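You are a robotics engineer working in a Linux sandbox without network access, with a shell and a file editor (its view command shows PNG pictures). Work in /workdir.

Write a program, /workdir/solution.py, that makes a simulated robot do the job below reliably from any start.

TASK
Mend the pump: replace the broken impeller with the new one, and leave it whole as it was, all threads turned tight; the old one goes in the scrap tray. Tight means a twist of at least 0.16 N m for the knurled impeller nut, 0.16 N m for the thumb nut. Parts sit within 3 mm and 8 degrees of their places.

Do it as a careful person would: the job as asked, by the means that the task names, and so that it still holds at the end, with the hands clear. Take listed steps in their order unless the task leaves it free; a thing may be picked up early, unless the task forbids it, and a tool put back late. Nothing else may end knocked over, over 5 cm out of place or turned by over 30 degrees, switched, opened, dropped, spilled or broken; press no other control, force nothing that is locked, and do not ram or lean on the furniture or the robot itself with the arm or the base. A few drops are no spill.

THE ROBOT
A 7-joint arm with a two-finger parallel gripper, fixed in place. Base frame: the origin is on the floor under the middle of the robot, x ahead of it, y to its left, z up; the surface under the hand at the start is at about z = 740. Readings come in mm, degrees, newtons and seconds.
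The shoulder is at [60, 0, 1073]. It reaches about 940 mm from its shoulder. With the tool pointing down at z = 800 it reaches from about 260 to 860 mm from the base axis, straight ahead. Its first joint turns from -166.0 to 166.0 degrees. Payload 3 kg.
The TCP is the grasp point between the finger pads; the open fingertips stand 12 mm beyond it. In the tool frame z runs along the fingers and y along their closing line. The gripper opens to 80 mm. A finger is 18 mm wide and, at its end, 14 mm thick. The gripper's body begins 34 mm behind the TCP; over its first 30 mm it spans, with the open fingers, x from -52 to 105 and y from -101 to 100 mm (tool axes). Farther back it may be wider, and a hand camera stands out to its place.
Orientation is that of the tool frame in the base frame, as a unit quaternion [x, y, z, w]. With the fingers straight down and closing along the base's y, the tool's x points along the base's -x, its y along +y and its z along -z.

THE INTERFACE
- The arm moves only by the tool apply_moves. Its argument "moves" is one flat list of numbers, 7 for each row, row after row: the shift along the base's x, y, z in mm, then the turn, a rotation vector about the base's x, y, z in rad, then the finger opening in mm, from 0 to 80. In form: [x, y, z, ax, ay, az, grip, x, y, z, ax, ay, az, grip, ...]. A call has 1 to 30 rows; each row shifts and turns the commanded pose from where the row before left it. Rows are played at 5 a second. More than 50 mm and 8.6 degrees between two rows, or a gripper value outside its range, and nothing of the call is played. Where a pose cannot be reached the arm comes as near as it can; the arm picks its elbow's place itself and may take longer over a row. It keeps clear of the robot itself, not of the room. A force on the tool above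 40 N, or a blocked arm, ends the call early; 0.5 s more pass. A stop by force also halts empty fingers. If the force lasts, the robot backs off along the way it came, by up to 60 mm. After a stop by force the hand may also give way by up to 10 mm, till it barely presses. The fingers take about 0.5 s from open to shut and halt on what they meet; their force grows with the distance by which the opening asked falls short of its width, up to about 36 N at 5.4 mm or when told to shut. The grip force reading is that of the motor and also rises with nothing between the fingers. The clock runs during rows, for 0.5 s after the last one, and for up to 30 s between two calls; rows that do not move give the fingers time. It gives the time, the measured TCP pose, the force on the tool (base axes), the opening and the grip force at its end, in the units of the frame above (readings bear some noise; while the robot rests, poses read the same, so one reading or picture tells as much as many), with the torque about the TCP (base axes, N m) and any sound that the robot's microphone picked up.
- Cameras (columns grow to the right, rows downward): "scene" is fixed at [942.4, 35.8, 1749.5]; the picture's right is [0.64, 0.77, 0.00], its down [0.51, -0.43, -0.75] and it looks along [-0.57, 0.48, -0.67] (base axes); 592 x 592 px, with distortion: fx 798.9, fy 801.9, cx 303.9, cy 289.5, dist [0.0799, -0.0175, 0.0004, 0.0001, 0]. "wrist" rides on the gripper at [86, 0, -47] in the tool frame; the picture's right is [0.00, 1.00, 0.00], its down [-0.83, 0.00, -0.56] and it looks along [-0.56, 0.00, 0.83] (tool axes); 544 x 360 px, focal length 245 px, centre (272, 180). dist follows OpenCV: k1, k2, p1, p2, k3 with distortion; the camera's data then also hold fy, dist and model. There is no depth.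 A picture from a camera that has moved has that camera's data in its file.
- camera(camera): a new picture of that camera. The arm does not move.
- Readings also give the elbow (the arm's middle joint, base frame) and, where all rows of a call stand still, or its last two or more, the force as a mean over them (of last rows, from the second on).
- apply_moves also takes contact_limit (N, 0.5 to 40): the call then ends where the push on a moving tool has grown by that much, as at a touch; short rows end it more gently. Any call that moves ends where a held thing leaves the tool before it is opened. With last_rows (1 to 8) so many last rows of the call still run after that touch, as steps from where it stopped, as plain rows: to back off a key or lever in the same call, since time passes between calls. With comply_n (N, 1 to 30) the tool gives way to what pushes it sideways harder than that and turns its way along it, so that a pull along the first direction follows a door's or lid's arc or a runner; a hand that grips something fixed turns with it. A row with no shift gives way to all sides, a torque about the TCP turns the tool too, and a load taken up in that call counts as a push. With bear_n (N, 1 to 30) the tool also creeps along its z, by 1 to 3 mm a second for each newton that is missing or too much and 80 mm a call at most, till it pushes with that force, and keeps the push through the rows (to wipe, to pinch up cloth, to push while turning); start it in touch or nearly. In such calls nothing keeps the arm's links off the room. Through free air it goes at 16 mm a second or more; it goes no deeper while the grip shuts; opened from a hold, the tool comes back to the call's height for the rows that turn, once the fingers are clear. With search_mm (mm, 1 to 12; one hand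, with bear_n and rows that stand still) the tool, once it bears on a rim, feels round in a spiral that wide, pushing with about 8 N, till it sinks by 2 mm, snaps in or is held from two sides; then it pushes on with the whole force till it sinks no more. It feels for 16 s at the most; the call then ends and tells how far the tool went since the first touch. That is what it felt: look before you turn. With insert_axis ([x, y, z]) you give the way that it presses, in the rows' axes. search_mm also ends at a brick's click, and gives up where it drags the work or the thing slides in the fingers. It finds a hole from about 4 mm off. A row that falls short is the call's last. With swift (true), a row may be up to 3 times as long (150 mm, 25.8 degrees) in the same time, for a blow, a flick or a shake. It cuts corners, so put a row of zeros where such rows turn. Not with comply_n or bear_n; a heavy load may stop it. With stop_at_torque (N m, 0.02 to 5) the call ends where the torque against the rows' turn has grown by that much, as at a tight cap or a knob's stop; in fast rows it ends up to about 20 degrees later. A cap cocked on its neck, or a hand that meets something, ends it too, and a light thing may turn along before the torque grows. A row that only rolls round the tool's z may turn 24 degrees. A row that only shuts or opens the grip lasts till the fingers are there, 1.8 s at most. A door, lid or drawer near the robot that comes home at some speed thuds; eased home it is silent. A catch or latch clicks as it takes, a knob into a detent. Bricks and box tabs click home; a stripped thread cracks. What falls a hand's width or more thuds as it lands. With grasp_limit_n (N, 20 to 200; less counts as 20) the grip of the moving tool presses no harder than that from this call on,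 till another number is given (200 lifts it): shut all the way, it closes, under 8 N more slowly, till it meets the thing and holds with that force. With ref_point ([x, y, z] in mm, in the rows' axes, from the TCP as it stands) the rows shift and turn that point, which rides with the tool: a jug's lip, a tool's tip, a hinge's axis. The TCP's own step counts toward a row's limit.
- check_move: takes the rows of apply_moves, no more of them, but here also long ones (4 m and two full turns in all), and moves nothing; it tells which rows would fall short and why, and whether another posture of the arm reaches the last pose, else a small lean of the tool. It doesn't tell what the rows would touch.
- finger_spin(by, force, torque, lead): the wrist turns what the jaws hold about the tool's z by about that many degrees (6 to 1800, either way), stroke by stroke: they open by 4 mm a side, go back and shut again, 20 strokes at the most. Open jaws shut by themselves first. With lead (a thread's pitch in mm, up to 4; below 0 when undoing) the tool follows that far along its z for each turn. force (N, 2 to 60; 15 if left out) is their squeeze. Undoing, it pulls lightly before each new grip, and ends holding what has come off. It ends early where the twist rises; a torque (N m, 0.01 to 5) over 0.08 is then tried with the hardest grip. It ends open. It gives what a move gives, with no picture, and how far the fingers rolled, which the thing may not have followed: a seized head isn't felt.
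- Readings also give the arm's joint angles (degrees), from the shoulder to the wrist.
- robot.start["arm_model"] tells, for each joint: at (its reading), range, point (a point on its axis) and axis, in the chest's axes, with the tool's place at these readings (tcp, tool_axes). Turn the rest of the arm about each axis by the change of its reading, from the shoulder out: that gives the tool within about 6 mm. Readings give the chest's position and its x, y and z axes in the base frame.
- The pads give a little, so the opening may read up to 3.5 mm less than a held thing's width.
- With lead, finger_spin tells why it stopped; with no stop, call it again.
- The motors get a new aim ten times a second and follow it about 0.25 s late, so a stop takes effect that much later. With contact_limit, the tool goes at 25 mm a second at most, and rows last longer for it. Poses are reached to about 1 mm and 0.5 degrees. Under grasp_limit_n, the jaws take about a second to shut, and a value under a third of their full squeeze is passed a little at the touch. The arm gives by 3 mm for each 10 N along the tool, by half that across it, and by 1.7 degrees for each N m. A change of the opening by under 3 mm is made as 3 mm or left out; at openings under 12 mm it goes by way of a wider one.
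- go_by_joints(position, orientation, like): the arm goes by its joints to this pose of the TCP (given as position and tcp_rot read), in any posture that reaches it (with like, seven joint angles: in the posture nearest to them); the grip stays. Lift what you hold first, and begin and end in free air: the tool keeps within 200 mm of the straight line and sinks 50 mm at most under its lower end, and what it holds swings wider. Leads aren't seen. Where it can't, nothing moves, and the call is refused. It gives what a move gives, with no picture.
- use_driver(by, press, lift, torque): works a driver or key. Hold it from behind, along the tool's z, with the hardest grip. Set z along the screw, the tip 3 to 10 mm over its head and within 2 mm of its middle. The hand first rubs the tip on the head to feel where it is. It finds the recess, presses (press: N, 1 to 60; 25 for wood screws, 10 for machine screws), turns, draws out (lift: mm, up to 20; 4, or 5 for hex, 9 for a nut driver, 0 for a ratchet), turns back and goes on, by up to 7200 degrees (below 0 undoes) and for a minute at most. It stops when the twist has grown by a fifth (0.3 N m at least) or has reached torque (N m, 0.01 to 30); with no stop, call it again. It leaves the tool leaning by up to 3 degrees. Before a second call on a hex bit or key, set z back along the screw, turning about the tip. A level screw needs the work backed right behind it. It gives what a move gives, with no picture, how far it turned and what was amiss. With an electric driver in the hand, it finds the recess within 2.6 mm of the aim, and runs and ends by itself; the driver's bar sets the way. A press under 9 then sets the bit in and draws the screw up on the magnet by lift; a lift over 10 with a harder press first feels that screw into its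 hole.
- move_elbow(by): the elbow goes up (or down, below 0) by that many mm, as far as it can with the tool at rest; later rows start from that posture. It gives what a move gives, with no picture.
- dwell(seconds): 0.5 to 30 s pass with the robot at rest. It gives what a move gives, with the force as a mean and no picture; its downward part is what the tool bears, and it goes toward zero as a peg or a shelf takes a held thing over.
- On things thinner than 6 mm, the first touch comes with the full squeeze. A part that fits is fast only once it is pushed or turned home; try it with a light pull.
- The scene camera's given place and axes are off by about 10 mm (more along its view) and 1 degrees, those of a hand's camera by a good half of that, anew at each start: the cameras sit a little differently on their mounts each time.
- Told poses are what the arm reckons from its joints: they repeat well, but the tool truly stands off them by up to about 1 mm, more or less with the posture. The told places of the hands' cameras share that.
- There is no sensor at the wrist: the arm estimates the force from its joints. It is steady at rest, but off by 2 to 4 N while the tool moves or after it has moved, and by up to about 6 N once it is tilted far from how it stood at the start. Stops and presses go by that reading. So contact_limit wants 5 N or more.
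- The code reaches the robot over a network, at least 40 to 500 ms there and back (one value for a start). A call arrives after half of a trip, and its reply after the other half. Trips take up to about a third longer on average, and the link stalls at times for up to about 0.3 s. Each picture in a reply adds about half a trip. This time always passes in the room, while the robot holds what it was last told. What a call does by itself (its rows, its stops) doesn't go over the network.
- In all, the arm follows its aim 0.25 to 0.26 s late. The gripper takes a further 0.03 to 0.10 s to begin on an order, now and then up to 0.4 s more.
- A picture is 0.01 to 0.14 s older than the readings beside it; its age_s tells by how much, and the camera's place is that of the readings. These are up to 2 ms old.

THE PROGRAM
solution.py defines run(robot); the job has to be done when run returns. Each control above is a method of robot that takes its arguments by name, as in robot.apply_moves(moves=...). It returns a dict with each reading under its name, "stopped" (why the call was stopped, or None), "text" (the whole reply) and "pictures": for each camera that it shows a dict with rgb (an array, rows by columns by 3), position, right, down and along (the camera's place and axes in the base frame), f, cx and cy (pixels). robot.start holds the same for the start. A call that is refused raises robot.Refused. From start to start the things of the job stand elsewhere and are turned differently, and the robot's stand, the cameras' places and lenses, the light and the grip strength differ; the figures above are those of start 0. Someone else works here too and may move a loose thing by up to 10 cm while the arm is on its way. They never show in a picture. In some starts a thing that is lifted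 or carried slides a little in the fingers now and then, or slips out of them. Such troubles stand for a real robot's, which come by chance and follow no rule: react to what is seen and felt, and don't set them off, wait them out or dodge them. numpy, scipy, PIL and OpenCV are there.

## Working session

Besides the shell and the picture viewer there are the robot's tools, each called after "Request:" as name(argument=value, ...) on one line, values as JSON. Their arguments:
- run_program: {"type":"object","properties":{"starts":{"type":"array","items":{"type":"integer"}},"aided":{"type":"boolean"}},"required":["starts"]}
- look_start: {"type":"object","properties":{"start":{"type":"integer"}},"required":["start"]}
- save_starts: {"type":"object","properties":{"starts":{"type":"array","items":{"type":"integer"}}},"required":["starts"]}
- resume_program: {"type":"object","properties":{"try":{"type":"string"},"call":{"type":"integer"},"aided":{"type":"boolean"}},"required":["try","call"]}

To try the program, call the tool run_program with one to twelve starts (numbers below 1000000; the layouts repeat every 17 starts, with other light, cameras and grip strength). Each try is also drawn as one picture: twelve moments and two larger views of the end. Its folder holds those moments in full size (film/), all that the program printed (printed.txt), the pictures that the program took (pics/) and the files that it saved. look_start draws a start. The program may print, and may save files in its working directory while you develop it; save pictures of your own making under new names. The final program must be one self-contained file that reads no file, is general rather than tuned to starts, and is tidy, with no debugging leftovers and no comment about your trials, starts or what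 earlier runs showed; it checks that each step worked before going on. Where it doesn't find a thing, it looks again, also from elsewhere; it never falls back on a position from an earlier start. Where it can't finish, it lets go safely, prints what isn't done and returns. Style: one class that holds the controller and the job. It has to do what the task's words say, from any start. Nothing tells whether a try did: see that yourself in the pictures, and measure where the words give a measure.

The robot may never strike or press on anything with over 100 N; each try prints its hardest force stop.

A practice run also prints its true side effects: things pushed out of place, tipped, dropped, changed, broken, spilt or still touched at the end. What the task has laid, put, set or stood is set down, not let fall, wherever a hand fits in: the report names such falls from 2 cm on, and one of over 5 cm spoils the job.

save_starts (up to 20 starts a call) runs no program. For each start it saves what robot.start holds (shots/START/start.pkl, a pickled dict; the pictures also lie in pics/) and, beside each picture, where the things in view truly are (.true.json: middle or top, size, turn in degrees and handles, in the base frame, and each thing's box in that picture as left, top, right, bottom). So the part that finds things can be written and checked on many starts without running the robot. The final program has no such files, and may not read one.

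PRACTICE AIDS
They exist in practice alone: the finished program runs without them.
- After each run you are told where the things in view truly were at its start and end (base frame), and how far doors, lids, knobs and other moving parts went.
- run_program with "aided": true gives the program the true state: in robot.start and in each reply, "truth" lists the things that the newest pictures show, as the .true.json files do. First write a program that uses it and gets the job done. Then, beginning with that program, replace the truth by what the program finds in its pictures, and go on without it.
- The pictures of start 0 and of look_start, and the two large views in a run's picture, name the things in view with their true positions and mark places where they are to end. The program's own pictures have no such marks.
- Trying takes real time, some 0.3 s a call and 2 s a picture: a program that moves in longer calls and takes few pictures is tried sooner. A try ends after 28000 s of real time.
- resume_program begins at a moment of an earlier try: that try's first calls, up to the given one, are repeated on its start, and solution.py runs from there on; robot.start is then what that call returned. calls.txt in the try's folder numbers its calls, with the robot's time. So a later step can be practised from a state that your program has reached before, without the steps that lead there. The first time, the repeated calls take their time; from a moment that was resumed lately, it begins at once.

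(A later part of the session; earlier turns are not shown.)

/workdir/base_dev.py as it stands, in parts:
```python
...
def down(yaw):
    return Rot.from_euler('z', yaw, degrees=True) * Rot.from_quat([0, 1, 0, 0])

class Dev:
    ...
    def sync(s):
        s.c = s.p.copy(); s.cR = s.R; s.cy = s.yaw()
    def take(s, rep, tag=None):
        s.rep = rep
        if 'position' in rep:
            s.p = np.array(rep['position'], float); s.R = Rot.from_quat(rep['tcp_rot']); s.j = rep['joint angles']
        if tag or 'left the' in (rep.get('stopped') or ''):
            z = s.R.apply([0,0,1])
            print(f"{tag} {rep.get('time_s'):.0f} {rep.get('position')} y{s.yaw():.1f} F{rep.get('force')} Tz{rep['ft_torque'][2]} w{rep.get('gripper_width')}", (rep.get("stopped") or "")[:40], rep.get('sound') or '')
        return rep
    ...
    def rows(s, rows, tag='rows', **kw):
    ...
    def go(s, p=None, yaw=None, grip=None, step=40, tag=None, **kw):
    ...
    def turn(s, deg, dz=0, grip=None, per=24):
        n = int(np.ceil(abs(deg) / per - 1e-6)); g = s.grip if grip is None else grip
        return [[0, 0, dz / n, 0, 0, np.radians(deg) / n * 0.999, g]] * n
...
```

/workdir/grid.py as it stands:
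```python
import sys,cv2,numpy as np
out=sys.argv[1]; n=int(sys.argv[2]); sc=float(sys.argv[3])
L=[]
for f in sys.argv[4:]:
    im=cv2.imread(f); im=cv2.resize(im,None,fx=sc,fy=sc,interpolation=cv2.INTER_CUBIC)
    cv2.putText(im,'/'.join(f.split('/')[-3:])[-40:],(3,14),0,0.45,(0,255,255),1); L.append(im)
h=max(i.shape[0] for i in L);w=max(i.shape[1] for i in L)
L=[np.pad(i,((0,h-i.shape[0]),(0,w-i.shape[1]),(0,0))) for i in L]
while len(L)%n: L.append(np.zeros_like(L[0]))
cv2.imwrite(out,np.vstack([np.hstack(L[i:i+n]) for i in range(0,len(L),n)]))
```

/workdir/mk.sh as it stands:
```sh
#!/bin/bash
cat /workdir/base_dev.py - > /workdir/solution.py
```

Request:
run_program(starts=[0,1,3,5,6,7,9,10,12,13,15,16], aided=true)

```text
start 0: the program ran to its end; ended at 54 s after 48 calls; force stops 0; side effects: none; picture: runs/019_start0/film.png
truly, at the start (base frame, mm): new impeller middle [315.0, 517.0, 753.0], turned 45.0 degrees; suction plate middle [200.0, 665.0, 815.0], turned 0.0 degrees; strainer cage middle [200.0, 665.0, 831.0], turned 0.0 degrees; thumb nut middle [200.0, 719.0, 845.0], turned 0.0 degrees; thumb nut middle [153.0, 638.0, 845.0], turned 0.0 degrees; thumb nut middle [247.0, 638.0, 845.0], turned 0.0 degrees; scrap top [395.0, 687.0, 744.0], turned -63.0 degrees
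truly, at the end (base frame, mm): new impeller middle [315.0, 517.0, 753.0], turned 45.0 degrees; suction plate middle [200.0, 665.0, 815.0], turned 0.0 degrees; strainer cage middle [200.0, 665.0, 831.0], turned 0.0 degrees; thumb nut middle [200.0, 719.0, 845.0], turned 0.0 degrees; thumb nut middle [153.0, 638.0, 845.0], turned 0.0 degrees; thumb nut middle [247.0, 638.0, 845.0], turned 0.0 degrees; scrap top [395.0, 687.0, 744.0], turned -63.0 degrees; scrap tray middle [395.0, 687.0, 755.0], turned -63.0 degrees; leaflet middle [288.0, 994.0, 873.0], turned -8.0 degrees

start 1: the program ran to its end; ended at 56 s after 48 calls; force stops 0; side effects: none; picture: runs/019_start1/film.png
truly, at the start (base frame, mm): new impeller middle [336.0, 539.0, 753.0], turned -78.0 degrees; suction plate middle [0.0, 615.0, 815.0], turned 0.0 degrees; strainer cage middle [0.0, 615.0, 831.0], turned 0.0 degrees; thumb nut middle [0.0, 669.0, 845.0], turned 0.0 degrees; thumb nut middle [-47.0, 588.0, 845.0], turned 0.0 degrees; thumb nut middle [47.0, 588.0, 845.0], turned 0.0 degrees; scrap top [186.0, 565.0, 744.0], turned -19.0 degrees; scrap tray middle [186.0, 565.0, 755.0], turned -19.0 degrees
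truly, at the end (base frame, mm): new impeller middle [336.0, 539.0, 753.0], turned -78.0 degrees; suction plate middle [0.0, 615.0, 815.0], turned 0.0 degrees; strainer cage middle [0.0, 615.0, 831.0], turned 0.0 degrees; thumb nut middle [0.0, 669.0, 845.0], turned 0.0 degrees; thumb nut middle [-47.0, 588.0, 845.0], turned 0.0 degrees; thumb nut middle [47.0, 588.0, 845.0], turned 0.0 degrees; scrap top [186.0, 565.0, 744.0], turned -19.0 degrees; scrap tray middle [186.0, 565.0, 755.0], turned -19.0 degrees; leaflet middle [103.0, 870.0, 873.0], turned 8.0 degrees

start 3: the program ran to its end; ended at 53 s after 45 calls; force stops 0; side effects: none; picture: runs/019_start3/film.png
truly, at the start (base frame, mm): new impeller middle [393.0, 600.0, 753.0], turned 91.0 degrees; suction plate middle [200.0, 715.0, 815.0], turned 0.0 degrees; strainer cage middle [200.0, 715.0, 831.0], turned 0.0 degrees; thumb nut middle [200.0, 769.0, 845.0], turned 0.0 degrees; thumb nut middle [153.0, 688.0, 845.0], turned 0.0 degrees; thumb nut middle [247.0, 688.0, 845.0], turned 0.0 degrees; scrap top [396.0, 786.0, 744.0], turned -29.0 degrees
truly, at the end (base frame, mm): new impeller middle [393.0, 600.0, 753.0], turned 91.0 degrees; suction plate middle [200.0, 715.0, 815.0], turned 0.0 degrees; strainer cage middle [200.0, 715.0, 831.0], turned 0.0 degrees; knurled impeller nut middle [200.0, 715.0, 821.0], turned 0.0 degrees; thumb nut middle [200.0, 769.0, 845.0], turned 0.0 degrees; thumb nut middle [153.0, 688.0, 845.0], turned 0.0 degrees; thumb nut middle [247.0, 688.0, 845.0], turned 0.0 degrees; scrap top [396.0, 786.0, 744.0], turned -29.0 degrees; scrap tray middle [396.0, 786.0, 755.0], turned -29.0 degrees; leaflet middle [335.0, 1036.0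, 873.0], turned 1.0 degrees

start 5: the program ran to its end; ended at 62 s after 48 calls; force stops 0; side effects: none; picture: runs/019_start5/film.png
truly, at the start (base frame, mm): new impeller middle [264.0, 509.0, 753.0], turned 27.0 degrees; suction plate middle [100.0, 615.0, 815.0], turned 0.0 degrees; strainer cage middle [100.0, 615.0, 831.0], turned 0.0 degrees; thumb nut middle [100.0, 669.0, 845.0], turned 0.0 degrees; thumb nut middle [53.0, 588.0, 845.0], turned 0.0 degrees; thumb nut middle [147.0, 588.0, 845.0], turned 0.0 degrees; scrap top [295.0, 667.0, 744.0], turned 25.0 degrees
truly, at the end (base frame, mm): new impeller middle [264.0, 509.0, 753.0], turned 27.0 degrees; suction plate middle [100.0, 615.0, 815.0], turned 0.0 degrees; strainer cage middle [100.0, 615.0, 831.0], turned 0.0 degrees; thumb nut middle [100.0, 669.0, 845.0], turned 0.0 degrees; thumb nut middle [53.0, 588.0, 845.0], turned 0.0 degrees; thumb nut middle [147.0, 588.0, 845.0], turned 0.0 degrees; scrap top [295.0, 667.0, 744.0], turned 25.0 degrees; scrap tray middle [295.0, 667.0, 755.0], turned 25.0 degrees; leaflet middle [15.0, 922.0, 873.0], turned 12.0 degrees
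SHORT 0.0, 1.0]]
SHORT 0]]
SHORT 0]]
SHORT 0]]
SHORT 0]]
SHORT 0]]
SHORT 0]]
SHORT 0]]
SHORT 0]]
SHORT 0, -0.0001, 1.0]]
SHORT 0]]
SHORT 0]]
SHORT 0]]
SHORT 0]]
SHORT 0]]

start 6: the program ran to its end; ended at 62 s after 47 calls; force stops 0; side effects: none; picture: runs/019_start6/film.png
truly, at the start (base frame, mm): new impeller middle [124.0, 760.0, 753.0], turned 17.0 degrees; suction plate middle [50.0, 615.0, 815.0], turned 0.0 degrees; strainer cage middle [50.0, 615.0, 831.0], turned 0.0 degrees; thumb nut middle [50.0, 669.0, 845.0], turned 0.0 degrees; thumb nut middle [3.0, 588.0, 845.0], turned 0.0 degrees; thumb nut middle [97.0, 588.0, 845.0], turned 0.0 degrees; scrap top [292.0, 619.0, 744.0], turned 121.0 degrees; scrap tray middle [292.0, 619.0, 755.0], turned 121.0 degrees
truly, at the end (base frame, mm): new impeller middle [124.0, 760.0, 753.0], turned 17.0 degrees; suction plate middle [50.0, 615.0, 815.0], turned 0.0 degrees; strainer cage middle [50.0, 615.0, 831.0], turned 0.0 degrees; thumb nut middle [50.0, 669.0, 845.0], turned 0.0 degrees; thumb nut middle [3.0, 588.0, 845.0], turned 0.0 degrees; thumb nut middle [97.0, 588.0, 845.0], turned 0.0 degrees; scrap top [292.0, 619.0, 744.0], turned 121.0 degrees; scrap tray middle [292.0, 619.0, 755.0], turned 121.0 degrees; leaflet middle [141.0, 951.0, 873.0], turned -2.0 degrees

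start 7: the program ran to its end; ended at 56 s after 48 calls; force stops 0; side effects: none; picture: runs/019_start7/film.png
truly, at the start (base frame, mm): new impeller middle [244.0, 584.0, 753.0], turned 44.0 degrees; suction plate middle [150.0, 715.0, 815.0], turned 0.0 degrees; strainer cage middle [150.0, 715.0, 831.0], turned 0.0 degrees; thumb nut middle [150.0, 769.0, 845.0], turned 0.0 degrees; thumb nut middle [103.0, 688.0, 845.0], turned 0.0 degrees; thumb nut middle [197.0, 688.0, 845.0], turned 0.0 degrees; scrap top [352.0, 743.0, 744.0], turned -21.0 degrees
truly, at the end (base frame, mm): new impeller middle [244.0, 584.0, 753.0], turned 44.0 degrees; suction plate middle [150.0, 715.0, 815.0], turned 0.0 degrees; strainer cage middle [150.0, 715.0, 831.0], turned 0.0 degrees; thumb nut middle [150.0, 769.0, 845.0], turned 0.0 degrees; thumb nut middle [103.0, 688.0, 845.0], turned 0.0 degrees; thumb nut middle [197.0, 688.0, 845.0], turned 0.0 degrees; scrap top [352.0, 743.0, 744.0], turned -21.0 degrees; scrap tray middle [352.0, 743.0, 755.0], turned -21.0 degrees; leaflet middle [198.0, 1029.0, 873.0], turned 4.0 degrees

start 9: the program ran to its end; ended at 52 s after 48 calls; force stops 0; side effects: none; picture: runs/019_start9/film.png
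truly, at the start (base frame, mm): new impeller middle [411.0, 507.0, 753.0], turned 38.0 degrees; suction plate middle [470.0, 329.0, 815.0], turned -45.0 degrees; strainer cage middle [470.0, 329.0, 831.0], turned -45.0 degrees; thumb nut middle [508.0, 367.0, 845.0], turned -45.0 degrees; thumb nut middle [418.0, 343.0, 845.0], turned -45.0 degrees; thumb nut middle [484.0, 277.0, 845.0], turned -45.0 degrees; scrap top [695.0, 106.0, 744.0], turned 20.0 degrees
truly, at the end (base frame, mm): new impeller middle [411.0, 507.0, 753.0], turned 38.0 degrees; suction plate middle [470.0, 329.0, 815.0], turned -45.0 degrees; strainer cage middle [470.0, 329.0, 831.0], turned -45.0 degrees; thumb nut middle [508.0, 367.0, 845.0], turned -45.0 degrees; thumb nut middle [418.0, 343.0, 845.0], turned -45.0 degrees; thumb nut middle [484.0, 277.0, 845.0], turned -45.0 degrees; scrap top [695.0, 106.0, 744.0], turned 20.0 degrees; scrap tray middle [695.0, 106.0, 755.0], turned 20.0 degrees; leaflet middle [715.0, 468.0, 873.0], turned -53.0 degrees

start 10: the program ran to its end; ended at 51 s after 48 calls; force stops 0; side effects: none; picture: runs/019_start10/film.png
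truly, at the start (base frame, mm): new impeller middle [313.0, 490.0, 753.0], turned 179.0 degrees; suction plate middle [200.0, 615.0, 815.0], turned 0.0 degrees; strainer cage middle [200.0, 615.0, 831.0], turned 0.0 degrees; thumb nut middle [200.0, 669.0, 845.0], turned 0.0 degrees; thumb nut middle [153.0, 588.0, 845.0], turned 0.0 degrees; thumb nut middle [247.0, 588.0, 845.0], turned 0.0 degrees; scrap top [363.0, 632.0, 744.0], turned 0.0 degrees
truly, at the end (base frame, mm): new impeller middle [313.0, 490.0, 753.0], turned 179.0 degrees; suction plate middle [200.0, 615.0, 815.0], turned 0.0 degrees; strainer cage middle [200.0, 615.0, 831.0], turned 0.0 degrees; thumb nut middle [200.0, 669.0, 845.0], turned 0.0 degrees; thumb nut middle [153.0, 588.0, 845.0], turned 0.0 degrees; thumb nut middle [247.0, 588.0, 845.0], turned 0.0 degrees; scrap top [363.0, 632.0, 744.0], turned 0.0 degrees; scrap tray middle [363.0, 632.0, 755.0], turned 0.0 degrees; leaflet middle [233.0, 904.0, 873.0], turned 10.0 degrees

start 12: the program ran to its end; ended at 53 s after 46 calls; force stops 0; side effects: none; picture: runs/019_start12/film.png
truly, at the start (base frame, mm): new impeller middle [113.0, 442.0, 753.0], turned -173.0 degrees; suction plate middle [150.0, 565.0, 815.0], turned 0.0 degrees; strainer cage middle [150.0, 565.0, 831.0], turned 0.0 degrees; thumb nut middle [150.0, 619.0, 845.0], turned 0.0 degrees; thumb nut middle [103.0, 538.0, 845.0], turned 0.0 degrees; thumb nut middle [197.0, 538.0, 845.0], turned 0.0 degrees; scrap top [386.0, 628.0, 744.0], turned -28.0 degrees
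truly, at the end (base frame, mm): new impeller middle [113.0, 442.0, 753.0], turned -173.0 degrees; suction plate middle [150.0, 565.0, 815.0], turned 0.0 degrees; strainer cage middle [150.0, 565.0, 831.0], turned 0.0 degrees; thumb nut middle [150.0, 619.0, 845.0], turned 0.0 degrees; thumb nut middle [103.0, 538.0, 845.0], turned 0.0 degrees; thumb nut middle [197.0, 538.0, 845.0], turned 0.0 degrees; scrap top [386.0, 628.0, 744.0], turned -28.0 degrees; scrap tray middle [386.0, 628.0, 755.0], turned -28.0 degrees; leaflet middle [64.0, 818.0, 873.0], turned 2.0 degrees

start 13: the program ran to its end; ended at 55 s after 47 calls; force stops 0; side effects: none; picture: runs/019_start13/film.png
truly, at the start (base frame, mm): new impeller middle [389.0, 564.0, 753.0], turned -130.0 degrees; suction plate middle [200.0, 665.0, 815.0], turned 0.0 degrees; strainer cage middle [200.0, 665.0, 831.0], turned 0.0 degrees; thumb nut middle [200.0, 719.0, 845.0], turned 0.0 degrees; thumb nut middle [153.0, 638.0, 845.0], turned 0.0 degrees; thumb nut middle [247.0, 638.0, 845.0], turned 0.0 degrees; scrap top [397.0, 768.0, 744.0], turned -15.0 degrees
truly, at the end (base frame, mm): new impeller middle [389.0, 564.0, 753.0], turned -130.0 degrees; suction plate middle [200.0, 665.0, 815.0], turned 0.0 degrees; strainer cage middle [200.0, 665.0, 831.0], turned 0.0 degrees; thumb nut middle [200.0, 719.0, 845.0], turned 0.0 degrees; thumb nut middle [153.0, 638.0, 845.0], turned 0.0 degrees; thumb nut middle [247.0, 638.0, 845.0], turned 0.0 degrees; scrap top [397.0, 768.0, 744.0], turned -15.0 degrees; scrap tray middle [397.0, 768.0, 755.0], turned -15.0 degrees; leaflet middle [97.0, 968.0, 873.0], turned -2.0 degrees

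start 15: the program ran to its end; ended at 66 s after 47 calls; force stops 0; side effects: none; picture: runs/019_start15/film.png
truly, at the start (base frame, mm): new impeller middle [291.0, 583.0, 753.0], turned -8.0 degrees; suction plate middle [150.0, 665.0, 815.0], turned 0.0 degrees; strainer cage middle [150.0, 665.0, 831.0], turned 0.0 degrees; thumb nut middle [150.0, 719.0, 845.0], turned 0.0 degrees; thumb nut middle [103.0, 638.0, 845.0], turned 0.0 degrees; thumb nut middle [197.0, 638.0, 845.0], turned 0.0 degrees; scrap top [375.0, 769.0, 744.0], turned 16.0 degrees
truly, at the end (base frame, mm): new impeller middle [291.0, 583.0, 753.0], turned -8.0 degrees; suction plate middle [150.0, 665.0, 815.0], turned 0.0 degrees; strainer cage middle [150.0, 665.0, 831.0], turned 0.0 degrees; thumb nut middle [150.0, 719.0, 845.0], turned 0.0 degrees; thumb nut middle [103.0, 638.0, 845.0], turned 0.0 degrees; thumb nut middle [197.0, 638.0, 845.0], turned 0.0 degrees; scrap top [375.0, 769.0, 744.0], turned 16.0 degrees; scrap tray middle [375.0, 769.0, 755.0], turned 16.0 degrees; leaflet middle [95.0, 981.0, 873.0], turned 6.0 degrees

start 16: the program ran to its end; ended at 54 s after 45 calls; force stops 0; side effects: none; picture: runs/019_start16/film.png
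truly, at the start (base frame, mm): new impeller middle [161.0, 476.0, 753.0], turned 87.0 degrees; suction plate middle [150.0, 615.0, 815.0], turned 0.0 degrees; strainer cage middle [150.0, 615.0, 831.0], turned 0.0 degrees; thumb nut middle [150.0, 669.0, 845.0], turned 0.0 degrees; thumb nut middle [103.0, 588.0, 845.0], turned 0.0 degrees; thumb nut middle [197.0, 588.0, 845.0], turned 0.0 degrees; scrap top [389.0, 662.0, 744.0], turned -99.0 degrees; leaflet middle [64.0, 836.0, 873.0], turned -4.0 degrees
truly, at the end (base frame, mm): new impeller middle [161.0, 476.0, 753.0], turned 87.0 degrees; suction plate middle [150.0, 615.0, 815.0], turned 0.0 degrees; strainer cage middle [150.0, 615.0, 831.0], turned 0.0 degrees; thumb nut middle [150.0, 669.0, 845.0], turned 0.0 degrees; thumb nut middle [103.0, 588.0, 845.0], turned 0.0 degrees; thumb nut middle [197.0, 588.0, 845.0], turned 0.0 degrees; scrap top [389.0, 662.0, 744.0], turned -99.0 degrees; scrap tray middle [389.0, 662.0, 755.0], turned -99.0 degrees; leaflet middle [64.0, 836.0, 873.0], turned -4.0 degrees
```

```bash
cd /workdir; ls runs
```

```text
002_start0
003_start0
004_start0
005_start0
006_start0
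007_start0
008_start0
009_start0
010_start0
011_start0
012_start0
013_start0
014_start0
015_start0
016_start0
017_start0
018_start0
019_start0
019_start1
019_start10
019_start12
019_start13
019_start15
019_start16
019_start3
019_start5
019_start6
019_start7
019_start9
```

```bash
cd /workdir; python3 - <<'E'
import pickle,numpy as np
s=pickle.load(open('shots/5/start.pkl','rb')); print(s['text'][:600])
for k in range(10):
    d=pickle.load(open(f'runs/019_start5/c{k}.pkl','rb')); print(d['p'], np.round(d['q'],3))
E
python3 grid.py v/a.png 4 0.8 runs/019_start5/c?.png runs/019_start5/i?.png runs/019_start10/c[0-4].png runs/019_start6/c[0-2].png
```

```text
time_s: 0.0
position: [-168.8, 373.9, 1068.2]
tcp_rot: [0.0, 1.0, -0.001, 0.0]
force: [-0.1, -0.1, 0.1]
ft_torque: [0.02, 0.01, 0.02]
gripper_width: 80.0
grasp_force: 0.0
joint angles: [52.6, -40.9, 60.4, 136.6, 37.0, 71.0, 91.9]
elbow: [-103.9, -96.0, 1339.0]
chest position: [-0.1, -0.1, 1073.1]
chest axes: [[1.0, 0.0, 0.0], [0.0, 1.0, 0.0], [0.0, 0.0, 1.0]]
[  17.9  501.  1042.3] [-0.327  0.945  0.001  0.   ]
[  17.5  501.  1041.7] [ 0.922 -0.388  0.002  0.001]
[  18.1  501.8 1041.6] [ 0.995  0.102  0.    -0.001]
[  18.1  501.8 1041.6] [ 0.995  0.102  0.    -0.001]
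[  18.   502.  1041.4] [ 0.988 -0.155  0.    -0.001]
[  18.   501.8 1041.5] [-0.355  0.935 -0.001  0.002]
[  18.   501.8 1041.5] [-0.355  0.935 -0.001  0.002]
[  18.3  502.2 1041.9] [-0.593  0.803  0.059  0.028]
[  20.   504.  1039.7] [ 0.898 -0.406  0.072 -0.156]
[ 48.3 543.9 998.5] [ 0.904 -0.411  0.022 -0.118]
```

View /workdir/v/a.png

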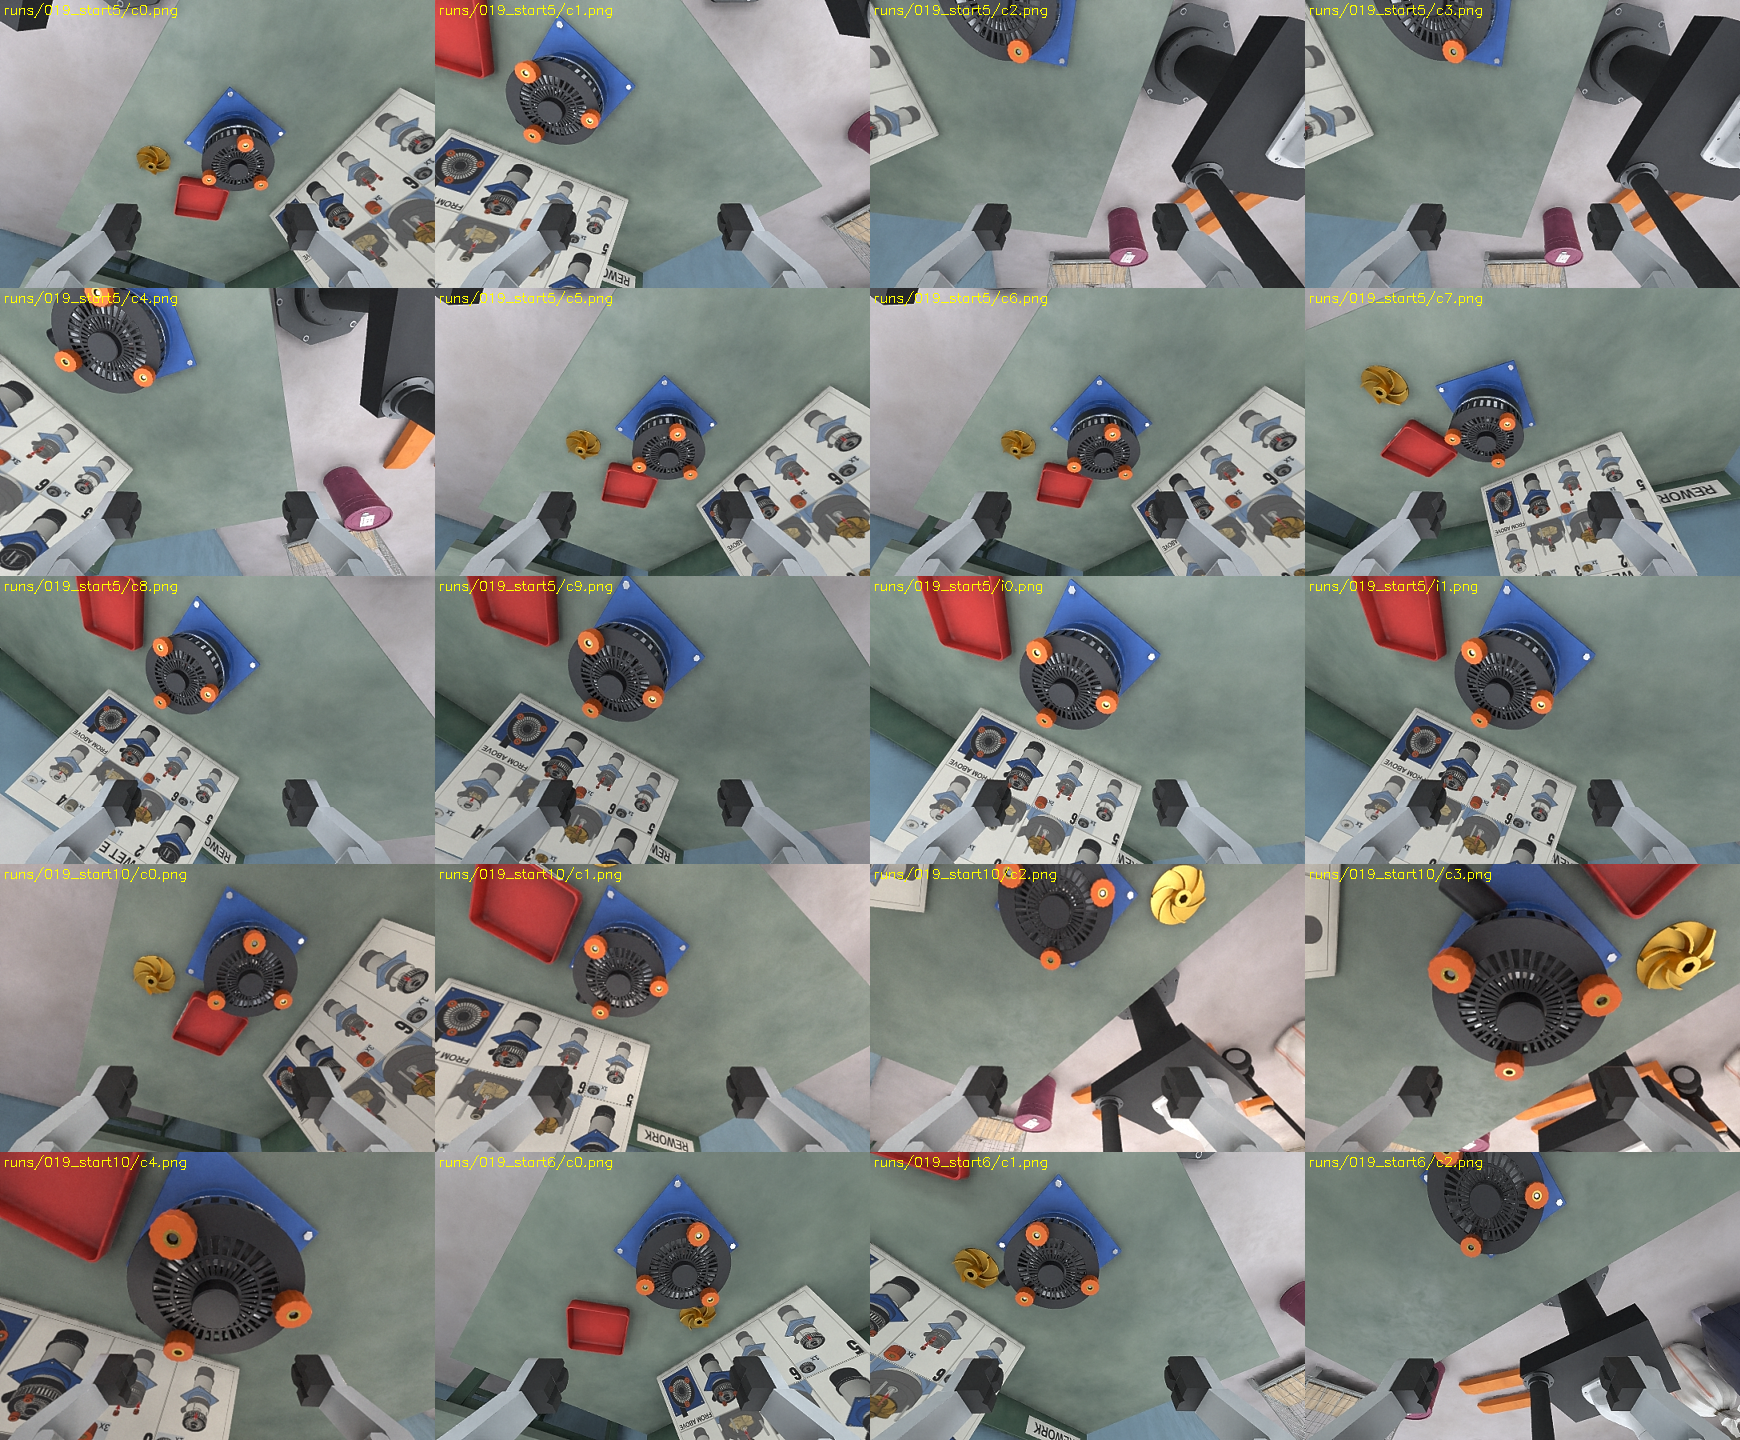

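```bash
cd /workdir; ./mk.sh <<'E'

def run(robot):
    d = Dev(robot)
    def show(r): print(r['position'], r['joint angles'], r['elbow'], r['text'].split('elbow:')[1].split('\n',1)[1].split('chest position')[0], r['text'].split('chest axes')[1].split(']]')[1], list(r.keys()) if not hasattr(d,'k') else ''); d.k=1
    r=d.go([96,555,1030], 38); show(r)
    print(robot.check_move(moves=[50,30,0,0,0,0,80]))
    r=d.take(robot.move_elbow(by=200)); d.sync(); show(r)
    r=d.go([96,555,1030], 38); show(r)
    r=d.take(robot.go_by_joints(position=[96,555,1030], orientation=list(down(38).as_quat()), like=[86,10,0,110,0,60,48])); d.sync(); show(r)
    r=d.go([100,615,905], 38); show(r)
    r=d.take(robot.go_by_joints(position=[100,615,905], orientation=list(down(38).as_quat()), like=[86,10,0,110,0,60,48])); d.sync(); show(r)
    for i in range(6):
        d.rows(d.turn(192),None); r=d.rows(d.turn(-192),None); show(r)
    r=d.take(robot.go_by_joints(position=[100,615,905], orientation=list(down(38).as_quat()), like=[86,10,0,110,0,60,48])); d.sync(); show(r); print(r['time_s'])
E
```

```text
(no output)
```

Request:
run_program(starts=[5], aided=true)

```text
start 5: the program crashed; ended at 7 s after 5 calls; force stops 0; side effects: none; picture: runs/020_start5/film.png
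truly, at the start (base frame, mm): new impeller middle [264.0, 509.0, 753.0], turned 27.0 degrees; suction plate middle [100.0, 615.0, 815.0], turned 0.0 degrees; strainer cage middle [100.0, 615.0, 831.0], turned 0.0 degrees; thumb nut middle [100.0, 669.0, 845.0], turned 0.0 degrees; thumb nut middle [53.0, 588.0, 845.0], turned 0.0 degrees; thumb nut middle [147.0, 588.0, 845.0], turned 0.0 degrees; scrap top [295.0, 667.0, 744.0], turned 25.0 degrees
truly, at the end (base frame, mm): new impeller middle [264.0, 509.0, 753.0], turned 27.0 degrees; suction plate middle [100.0, 615.0, 815.0], turned 0.0 degrees; strainer cage middle [100.0, 615.0, 831.0], turned 0.0 degrees; thumb nut middle [100.0, 669.0, 845.0], turned 0.0 degrees; thumb nut middle [53.0, 588.0, 845.0], turned 0.0 degrees; thumb nut middle [147.0, 588.0, 845.0], turned 0.0 degrees; scrap top [295.0, 667.0, 744.0], turned 25.0 degrees; scrap tray middle [295.0, 667.0, 755.0], turned 25.0 degrees
e last pose)", 'would fall short': "row 1 (row 1: the arm would meet the robot's body; short by 58.0 mm and 0.0 degrees; another posture of the arm reaches the last pose)", 'truth': [{'name': 'new impeller', 'centre': [264.0, 509.0, 753.0], 'size': [77.0, 78.0, 27.0], 'yaw': 27.0, 'tilt': 0, 'foot_top_z': [740.0, 767.0]}, {'name': 'suction plate', 'centre': [100.0, 615.0, 815.0], 'size': [128.0, 128.0, 19.0], 'yaw': 0.0, 'tilt': 0, 'foot_top_z': [806.0, 825.0]}, {'name': 'strainer cage', 'centre': [100.0, 615.0, 831.0], 'size': [128.0, 128.0, 43.0], 'yaw': 0.0, 'tilt': 0, 'foot_top_z': [810.0, 853.0]}, {'name': 'thumb nut', 'centre': [100.0, 669.0, 845.0], 'size': [25.0, 25.0, 14.0], 'yaw': 0.0, 'tilt': 0, 'foot_top_z': [838.0, 852.0]}, {'name': 'thumb nut', 'centre': [53.0, 588.0, 845.0], 'size': [25.0, 25.0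, 14.0], 'yaw': 0.0, 'tilt': 0, 'foot_top_z': [838.0, 852.0]}, {'name': 'thumb nut', 'centre': [147.0, 588.0, 845.0], 'size': [25.0, 25.0, 14.0], 'yaw': 0.0, 'tilt': 0, 'foot_top_z': [838.0, 852.0]}, {'name': 'scrap', 'top': [295.0, 667.0, 744.0], 'size': [119.0, 119.0], 'yaw': 25.0}, {'name': 'scrap tray', 'centre': [295.0, 667.0, 755.0], 'size': [125.0, 125.0, 30.0], 'yaw': 25.0, 'tilt': 0, 'foot_top_z': [740.0, 770.0]}], 'pictures': {}}
[17.9, 501.1, 1042.1] [-7.1, -83.0, 69.7, 123.1, 72.7, 102.9, 19.8] [-238.0, 115.0, 1139.9] out of reach, approached as far as the arm can: row 1
  
SHORT 0]]
[17.9, 501.1, 1042.1] [-7.1, -83.0, 69.7, 123.1, 72.7, 102.9, 19.8] [-238.0, 115.0, 1139.9] out of reach, approached as far as the arm can: row 1 (row 1: the arm would meet the robot's body; short by 32.0 mm and 4.0 degrees)
joints allow a turn about the tool's z of: [20.0, 0.0]
  
Traceback (most recent call last):
  File "solution.py", line 115, in run
    r=d.take(robot.go_by_joints(position=[96,555,1030], orientation=list(down(38).as_quat()), like=[86,10,0,110,0,60,48])); d.sync(); show(r)
             ~~~~~~~~~~~~~~~~~~^^^^^^^^^^^^^^^^^^^^^^^^^^^^^^^^^^^^^^^^^^^^^^^^^^^^^^^^^^^^^^^^^^^^^^^^^^^^^^^^^^^^^^^^^^
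Refused: it found no way there; nothing moved
```

```bash
cd /workdir; head -c 2200 runs/020_start5/printed.txt
```

```text
SHORT 0.0, 1.0]]
[18.2, 501.3, 1042.0] [-7.1, -83.0, 69.7, 123.0, 72.7, 102.9, 19.8] [-238.0, 115.0, 1139.9] out of reach, approached as far as the arm can: row 7 (row 7: the arm would meet the robot's body; short by 24.0 mm and 3.0 degrees)
joints allow a turn about the tool's z of: [20.0, 0.0]
  ['stopped', 'text', 'time_s', 'position', 'tcp_rot', 'force', 'ft_torque', 'gripper_width', 'grasp_force', 'joint angles', 'elbow', 'out of reach, approached as far as the arm can', "joints allow a turn about the tool's z of", 'chest position', 'chest axes', 'truth', 'pictures']
{'stopped': None, 'text': "would fall short: row 1 (row 1: the arm would meet the robot's body; short by 58.0 mm and 0.0 degrees; another posture of the arm reaches the last pose)", 'would fall short': "row 1 (row 1: the arm would meet the robot's body; short by 58.0 mm and 0.0 degrees; another posture of the arm reaches the last pose)", 'truth': [{'name': 'new impeller', 'centre': [264.0, 509.0, 753.0], 'size': [77.0, 78.0, 27.0], 'yaw': 27.0, 'tilt': 0, 'foot_top_z': [740.0, 767.0]}, {'name': 'suction plate', 'centre': [100.0, 615.0, 815.0], 'size': [128.0, 128.0, 19.0], 'yaw': 0.0, 'tilt': 0, 'foot_top_z': [806.0, 825.0]}, {'name': 'strainer cage', 'centre': [100.0, 615.0, 831.0], 'size': [128.0, 128.0, 43.0], 'yaw': 0.0, 'tilt': 0, 'foot_top_z': [810.0, 853.0]}, {'name': 'thumb nut', 'centre': [100.0, 669.0, 845.0], 'size': [25.0, 25.0, 14.0], 'yaw': 0.0, 'tilt': 0, 'foot_top_z': [838.0, 852.0]}, {'name': 'thumb nut', 'centre': [53.0, 588.0, 845.0], 'size': [25.0, 25.0, 14.0], 'yaw': 0.0, 'tilt': 0, 'foot_top_z': [838.0, 852.0]}, {'name': 'thumb nut', 'centre': [147.0, 588.0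, 845.0], 'size': [25.0, 25.0, 14.0], 'yaw': 0.0, 'tilt': 0, 'foot_top_z': [838.0, 852.0]}, {'name': 'scrap', 'top': [295.0, 667.0, 744.0], 'size': [119.0, 119.0], 'yaw': 25.0}, {'name': 'scrap tray', 'centre': [295.0, 667.0, 755.0], 'size': [125.0, 125.0, 30.0], 'yaw': 25.0, 'tilt': 0, 'foot_top_z': [740.0, 770.0]}], 'pictures': {}}
[17.9, 501.1, 1042.1] [-7.1, -83.0, 69.7, 123.1, 72.7, 102.9, 19.8] [-238.0, 115.0, 1139.9] out of reach, approached as far as the arm can: row 1
  
SHORT 0]]
[17.9, 501.1, 1042.1] [-7.1, -8
```

```bash
cd /workdir; ./mk.sh <<'E'

def run(robot):
    d = Dev(robot)
    def show(t, r): print(t, r['time_s'], r['position'], r['joint angles'], r['elbow'][2], [k for k in r if 'reach' in k])
    P=np.array([t for t in robot.start['truth'] if t['name']=='strainer cage'][0]['centre'][:2]); az=np.degrees(np.arctan2(P[1],P[0]-60))
    show('start', robot.start)
    r=d.take(robot.move_elbow(by=200)); d.sync(); show('elb', r)
    q=P-60*np.array([np.cos(np.radians(az)),np.sin(np.radians(az))])
    r=d.take(robot.go_by_joints(position=[*q,1030], orientation=list(down(az-48).as_quat()), like=[az,10,0,110,0,60,48])); d.sync(); show('gbj', r)
    r=d.go([*P,905], az-48); show('down',r)
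    for i in range(8):
        d.rows(d.turn(192),None); r=d.rows(d.turn(-192),None)
        if i%2: show('stroke', r)
    r=d.take(robot.move_elbow(by=30)); d.sync(); show('elb', r)
    r=d.take(robot.move_elbow(by=30)); d.sync(); show('elb', r)
    r=d.go([*(P+[-250,-50]),905], az+48); show('side',r)
    r=d.go([*P,905], az-48); show('back',r)
    r=d.take(robot.go_by_joints(position=[*P,905], orientation=list(down(az-48).as_quat()), like=[az,10,0,110,0,60,48])); d.sync(); show('gbj',r)
E
```

```text
(no output)
```

Request:
run_program(starts=[5,2,9,14], aided=true)

```text
start 5: the program crashed; ended at 2 s after 2 calls; force stops 0; side effects: none; picture: runs/021_start5/film.png
truly, at the start (base frame, mm): new impeller middle [264.0, 509.0, 753.0], turned 27.0 degrees; suction plate middle [100.0, 615.0, 815.0], turned 0.0 degrees; strainer cage middle [100.0, 615.0, 831.0], turned 0.0 degrees; thumb nut middle [100.0, 669.0, 845.0], turned 0.0 degrees; thumb nut middle [53.0, 588.0, 845.0], turned 0.0 degrees; thumb nut middle [147.0, 588.0, 845.0], turned 0.0 degrees; scrap top [295.0, 667.0, 744.0], turned 25.0 degrees
truly, at the end (base frame, mm): new impeller middle [264.0, 509.0, 753.0], turned 27.0 degrees; suction plate middle [100.0, 615.0, 815.0], turned 0.0 degrees; strainer cage middle [100.0, 615.0, 831.0], turned 0.0 degrees; thumb nut middle [100.0, 669.0, 845.0], turned 0.0 degrees; thumb nut middle [53.0, 588.0, 845.0], turned 0.0 degrees; thumb nut middle [147.0, 588.0, 845.0], turned 0.0 degrees; scrap top [295.0, 667.0, 744.0], turned 25.0 degrees
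start 0.0 [-168.8, 373.9, 1068.2] [52.6, -40.9, 60.4, 136.6, 37.0, 71.0, 91.9] 1339.0 []
elb 1.1 [-168.8, 373.8, 1068.3] [54.7, -38.8, 59.1, 136.8, 35.0, 69.6, 93.5] 1346.1 ['out of reach, approached as far as the arm can']
Traceback (most recent call last):
  File "solution.py", line 115, in run
    r=d.take(robot.go_by_joints(position=[*q,1030], orientation=list(down(az-48).as_quat()), like=[az,10,0,110,0,60,48])); d.sync(); show('gbj', r)
             ~~~~~~~~~~~~~~~~~~^^^^^^^^^^^^^^^^^^^^^^^^^^^^^^^^^^^^^^^^^^^^^^^^^^^^^^^^^^^^^^^^^^^^^^^^^^^^^^^^^^^^^^^^^
Refused: it found no way there; nothing moved

start 2: the program ran to its end; ended at 54 s after 24 calls; force stops 0; side effects: none; picture: runs/021_start2/film.png
truly, at the start (base frame, mm): new impeller middle [182.0, 569.0, 753.0], turned 136.0 degrees; suction plate middle [50.0, 715.0, 815.0], turned 0.0 degrees; strainer cage middle [50.0, 715.0, 831.0], turned 0.0 degrees; thumb nut middle [50.0, 769.0, 845.0], turned 0.0 degrees; thumb nut middle [3.0, 688.0, 845.0], turned 0.0 degrees; thumb nut middle [97.0, 688.0, 845.0], turned 0.0 degrees; scrap top [254.0, 759.0, 744.0], turned -177.0 degrees
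truly, at the end (base frame, mm): new impeller middle [182.0, 569.0, 753.0], turned 136.0 degrees; suction plate middle [50.0, 715.0, 815.0], turned 0.0 degrees; strainer cage middle [50.0, 715.0, 831.0], turned 0.0 degrees; thumb nut middle [50.0, 769.0, 845.0], turned 0.0 degrees; thumb nut middle [3.0, 688.0, 845.0], turned 0.0 degrees; thumb nut middle [97.0, 688.0, 845.0], turned 0.0 degrees; scrap top [254.0, 759.0, 744.0], turned -177.0 degrees; scrap tray middle [254.0, 759.0, 755.0], turned -177.0 degrees; leaflet middle [142.0, 1004.0, 873.0], turned 12.0 degrees
start 0.0 [-63.7, 426.3, 1123.1] [74.3, -23.0, 28.4, 131.9, 11.5, 69.1, 96.5] 1392.1 []
elb 1.4 [-63.7, 426.3, 1122.9] [94.4, -20.4, 10.6, 132.1, 4.0, 68.1, 102.9] 1396.9 ['out of reach, approached as far as the arm can']
gbj 3.7 [51.6, 655.1, 1029.8] [91.0, 20.5, -0.3, 96.8, 0.2, 62.6, 47.9] 1339.9 []
down 5.4 [48.8, 714.8, 905.1] [90.3, 39.5, 0.7, 85.4, -0.5, 55.0, 48.5] 1263.9 []
stroke 14.9 [48.4, 714.8, 905.3] [91.3, 39.6, -0.5, 85.2, 0.5, 55.2, 48.2] 1264.0 []
stroke 24.6 [49.0, 715.7, 905.8] [90.7, 39.7, 0.3, 84.9, -0.4, 55.5, 48.5] 1263.1 []
stroke 34.4 [49.0, 714.9, 904.9] [90.0, 39.6, 1.1, 85.3, -0.8, 55.2, 48.9] 1264.1 []
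stroke 43.9 [49.6, 714.8, 904.9] [90.8, 39.6, -0.1, 85.3, 0.4, 55.2, 48.5] 1263.9 []
elb 45.0 [49.4, 714.9, 904.8] [90.8, 39.6, 0.0, 85.3, 0.2, 55.2, 48.0] 1263.9 ['out of reach, approached as far as the arm can']
elb 46.0 [49.4, 714.9, 904.8] [90.8, 39.6, 0.0, 85.3, 0.2, 55.2, 48.0] 1263.9 ['out of reach, approached as far as the arm can']
side 49.4 [-200.1, 665.6, 905.3] [94.9, 41.6, 21.1, 85.0, -17.0, 56.5, -18.2] 1258.0 []
back 52.6 [49.0, 716.1, 904.9] [89.9, 39.9, 1.2, 84.7, -0.8, 55.7, 48.4] 1262.0 []
gbj 53.6 [50.1, 715.3, 905.1] [91.5, 39.7, -0.9, 85.0, 0.8, 55.5, 47.8] 1263.1 []

start 9: the program ran to its end; ended at 49 s after 24 calls; force stops 0; side effects: none; picture: runs/021_start9/film.png
truly, at the start (base frame, mm): new impeller middle [411.0, 507.0, 753.0], turned 38.0 degrees; suction plate middle [470.0, 329.0, 815.0], turned -45.0 degrees; strainer cage middle [470.0, 329.0, 831.0], turned -45.0 degrees; thumb nut middle [508.0, 367.0, 845.0], turned -45.0 degrees; thumb nut middle [418.0, 343.0, 845.0], turned -45.0 degrees; thumb nut middle [484.0, 277.0, 845.0], turned -45.0 degrees; scrap top [695.0, 106.0, 744.0], turned 20.0 degrees
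truly, at the end (base frame, mm): new impeller middle [411.0, 507.0, 753.0], turned 38.0 degrees; suction plate middle [470.0, 329.0, 815.0], turned -45.0 degrees; strainer cage middle [470.0, 329.0, 831.0], turned -45.0 degrees; thumb nut middle [508.0, 367.0, 845.0], turned -45.0 degrees; thumb nut middle [418.0, 343.0, 845.0], turned -45.0 degrees; thumb nut middle [484.0, 277.0, 845.0], turned -45.0 degrees; leaflet middle [715.0, 468.0, 873.0], turned -53.0 degrees; scrap tray middle [695.0, 106.0, 755.0], turned 20.0 degrees
start 0.0 [457.5, 33.0, 1130.5] [3.4, -28.5, 1.1, 138.3, 0.6, 70.2, 4.3] 1390.0 []
elb 0.9 [457.5, 33.0, 1130.5] [3.4, -28.5, 1.1, 138.3, 0.6, 70.2, 4.3] 1390.0 ['out of reach, approached as far as the arm can']
gbj 2.8 [422.9, 291.9, 1029.9] [32.2, -11.2, 6.6, 137.6, 1.4, 53.6, 47.3] 1399.0 []
down 4.3 [470.4, 328.8, 904.5] [31.6, 10.9, 7.0, 132.1, -1.9, 37.2, 49.0] 1367.9 []
stroke 13.2 [470.4, 328.4, 904.9] [31.4, 10.8, 7.2, 132.1, -2.1, 37.1, 49.4] 1368.1 []
stroke 22.2 [471.0, 329.0, 905.3] [31.7, 10.8, 6.8, 132.0, -1.8, 37.1, 49.4] 1367.9 []
stroke 31.0 [470.8, 328.6, 905.2] [31.3, 10.8, 7.2, 132.1, -2.2, 37.0, 49.7] 1367.9 []
stroke 39.8 [470.3, 328.5, 905.5] [31.9, 10.7, 6.7, 132.2, -2.1, 37.2, 49.5] 1367.9 []
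elb 40.7 [470.4, 328.5, 905.1] [31.8, 10.8, 6.8, 132.1, -2.1, 37.2, 49.1] 1367.9 ['out of reach, approached as far as the arm can']
elb 41.6 [470.4, 328.5, 905.2] [31.8, 10.8, 6.8, 132.1, -2.1, 37.2, 49.1] 1367.9 ['out of reach, approached as far as the arm can']
side 44.6 [219.9, 279.1, 905.0] [49.4, -21.3, 13.2, 169.6, 9.2, 31.6, -32.8] 1396.8 []
back 47.8 [469.5, 328.9, 905.1] [29.2, 10.8, 9.4, 132.2, -2.2, 37.2, 49.8] 1368.1 []
gbj 48.7 [469.9, 329.5, 905.3] [35.2, 10.8, 3.6, 132.0, -1.5, 37.3, 49.2] 1367.9 []

start 14: the program ran to its end; ended at 49 s after 24 calls; force stops 0; side effects: none; picture: runs/021_start14/film.png
truly, at the start (base frame, mm): new impeller middle [361.0, 593.0, 753.0], turned -104.0 degrees; suction plate middle [200.0, 715.0, 815.0], turned 0.0 degrees; strainer cage middle [200.0, 715.0, 831.0], turned 0.0 degrees; thumb nut middle [200.0, 769.0, 845.0], turned 0.0 degrees; thumb nut middle [153.0, 688.0, 845.0], turned 0.0 degrees; thumb nut middle [247.0, 688.0, 845.0], turned 0.0 degrees; scrap top [401.0, 781.0, 744.0], turned 21.0 degrees
truly, at the end (base frame, mm): new impeller middle [361.0, 593.0, 753.0], turned -104.0 degrees; suction plate middle [200.0, 715.0, 815.0], turned 0.0 degrees; strainer cage middle [200.0, 715.0, 831.0], turned 0.0 degrees; thumb nut middle [200.0, 769.0, 845.0], turned 0.0 degrees; thumb nut middle [153.0, 688.0, 845.0], turned 0.0 degrees; thumb nut middle [247.0, 688.0, 845.0], turned 0.0 degrees; scrap top [401.0, 781.0, 744.0], turned 21.0 degrees; scrap tray middle [401.0, 781.0, 755.0], turned 21.0 degrees; leaflet middle [175.0, 1002.0, 873.0], turned 7.0 degrees
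start 0.0 [11.1, 419.4, 1036.2] [60.7, -23.4, 34.7, 144.3, 15.8, 56.2, 84.2] 1389.9 []
elb 1.1 [11.0, 419.3, 1036.1] [72.7, -21.0, 23.3, 144.6, 10.0, 55.1, 88.8] 1395.0 ['out of reach, approached as far as the arm can']
gbj 3.5 [189.1, 656.4, 1030.0] [76.7, 23.0, 2.6, 93.0, -1.3, 64.0, 48.9] 1332.1 []
down 5.0 [198.7, 715.1, 905.1] [76.8, 42.2, 2.9, 80.9, -2.5, 57.0, 49.6] 1252.0 []
stroke 13.8 [199.4, 714.9, 904.9] [76.5, 42.1, 3.2, 81.0, -2.6, 56.8, 49.8] 1252.0 []
stroke 22.7 [199.7, 715.0, 905.6] [77.1, 42.1, 2.4, 81.0, -1.5, 56.7, 49.2] 1252.1 []
stroke 31.5 [199.9, 715.2, 905.7] [76.9, 42.1, 2.6, 80.9, -1.8, 56.9, 49.3] 1252.1 []
stroke 40.3 [198.8, 715.0, 905.4] [76.6, 42.1, 3.1, 81.1, -2.1, 56.6, 49.1] 1252.1 []
elb 41.2 [199.3, 714.9, 904.8] [76.5, 42.1, 3.1, 81.1, -2.2, 56.6, 48.9] 1252.1 ['out of reach, approached as far as the arm can']
elb 42.0 [199.3, 714.9, 904.8] [76.6, 42.1, 3.1, 81.1, -2.2, 56.6, 48.9] 1252.1 ['out of reach, approached as far as the arm can']
side 45.0 [-50.0, 664.1, 905.0] [79.7, 34.6, 22.9, 97.2, -16.8, 51.7, -17.3] 1290.0 []
back 48.0 [198.9, 714.6, 904.6] [76.2, 42.3, 3.6, 80.7, -2.5, 57.3, 49.6] 1252.0 []
gbj 48.8 [200.5, 714.9, 904.9] [79.8, 42.3, -1.3, 80.6, 1.3, 57.2, 47.4] 1251.2 []
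```

```bash
cd /workdir; ./mk.sh <<'E'

def run(robot):
    d = Dev(robot)
    def show(t, r): print(t, r['time_s'], r['position'], r['joint angles'], r['elbow'], [r[k] for k in r if 'reach' in k])
    P=np.array([100,615]); az=86
    q=P-60*np.array([np.cos(np.radians(az)),np.sin(np.radians(az))])
    def gbj(p,yaw,like):
        try:
            r=d.take(robot.go_by_joints(position=[float(v) for v in p], orientation=list(down(yaw).as_quat()), like=like)); d.sync(); show('gbj', r); return True
        except robot.Refused as e: print('refused', e)
    for i in range(3):
        r=d.take(robot.move_elbow(by=30)); d.sync(); show('elb', r)
    for i in range(5):
        v=Rot.from_euler('z',-15,degrees=True).apply(d.c-[60,0,0])+[60,0,0]
        show('swing', d.go(v, d.cy))
        r=d.take(robot.move_elbow(by=100)); d.sync(); show('elb', r)
        if gbj([*q,1030],az-48,[az,10,0,110,0,60,48]): break
E
python3 - <<'E'
import pickle,numpy as np
for i in range(17):
    s=pickle.load(open(f'/workdir/shots/{i}/start.pkl','rb')); print(i,s['joint angles'],s['elbow'])
E
```

```text
0 [79.8, -3.2, 2.3, 120.3, 0.2, 62.8, 81.9] [67.8, 64.1, 1392.9]
1 [25.2, -15.6, 65.5, 117.6, 15.2, 69.6, 84.5] [-18.8, 46.1, 1387.1]
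2 [74.3, -23.0, 28.4, 131.9, 11.5, 69.1, 96.5] [7.2, -44.0, 1392.1]
3 [83.4, 1.7, 0.0, 121.4, 0.0, 56.9, 83.4] [71.1, 91.1, 1385.9]
4 [28.0, -18.8, 1.6, 141.5, 0.6, 57.3, 29.2] [38.0, -9.0, 1399.1]
5 [52.6, -40.9, 60.4, 136.6, 37.0, 71.0, 91.9] [-103.9, -96.0, 1339.0]
6 [82.3, -19.6, -21.5, 132.7, -7.7, 65.9, 65.1] [85.1, -37.9, 1396.0]
7 [36.4, -32.6, 0.9, 142.0, 0.6, 70.6, 37.0] [-22.1, -58.8, 1383.9]
8 [56.7, -3.8, 0.1, 123.0, 0.0, 60.8, 56.8] [93.9, 52.0, 1394.2]
9 [3.4, -28.5, 1.1, 138.3, 0.6, 70.2, 4.3] [-17.9, -3.1, 1390.0]
10 [77.2, -24.7, 1.4, 141.6, 0.4, 63.2, 78.1] [44.8, -55.0, 1395.0]
11 [76.7, -19.5, 4.3, 139.4, 1.6, 60.2, 80.0] [47.0, -26.0, 1398.0]
12 [43.6, -25.1, 1.6, 134.4, 0.7, 70.7, 44.8] [16.0, -38.9, 1394.1]
13 [50.2, -18.5, 0.3, 135.9, 0.1, 62.6, 50.4] [45.0, -17.1, 1399.0]
14 [60.7, -23.4, 34.7, 144.3, 15.8, 56.2, 84.2] [-11.9, -32.1, 1389.9]
15 [46.9, -12.2, 0.2, 136.0, 0.1, 56.3, 47.1] [69.0, 9.9, 1399.0]
16 [67.4, -8.4, 19.4, 121.1, 3.0, 66.8, 85.4] [46.9, 39.1, 1397.0]
```

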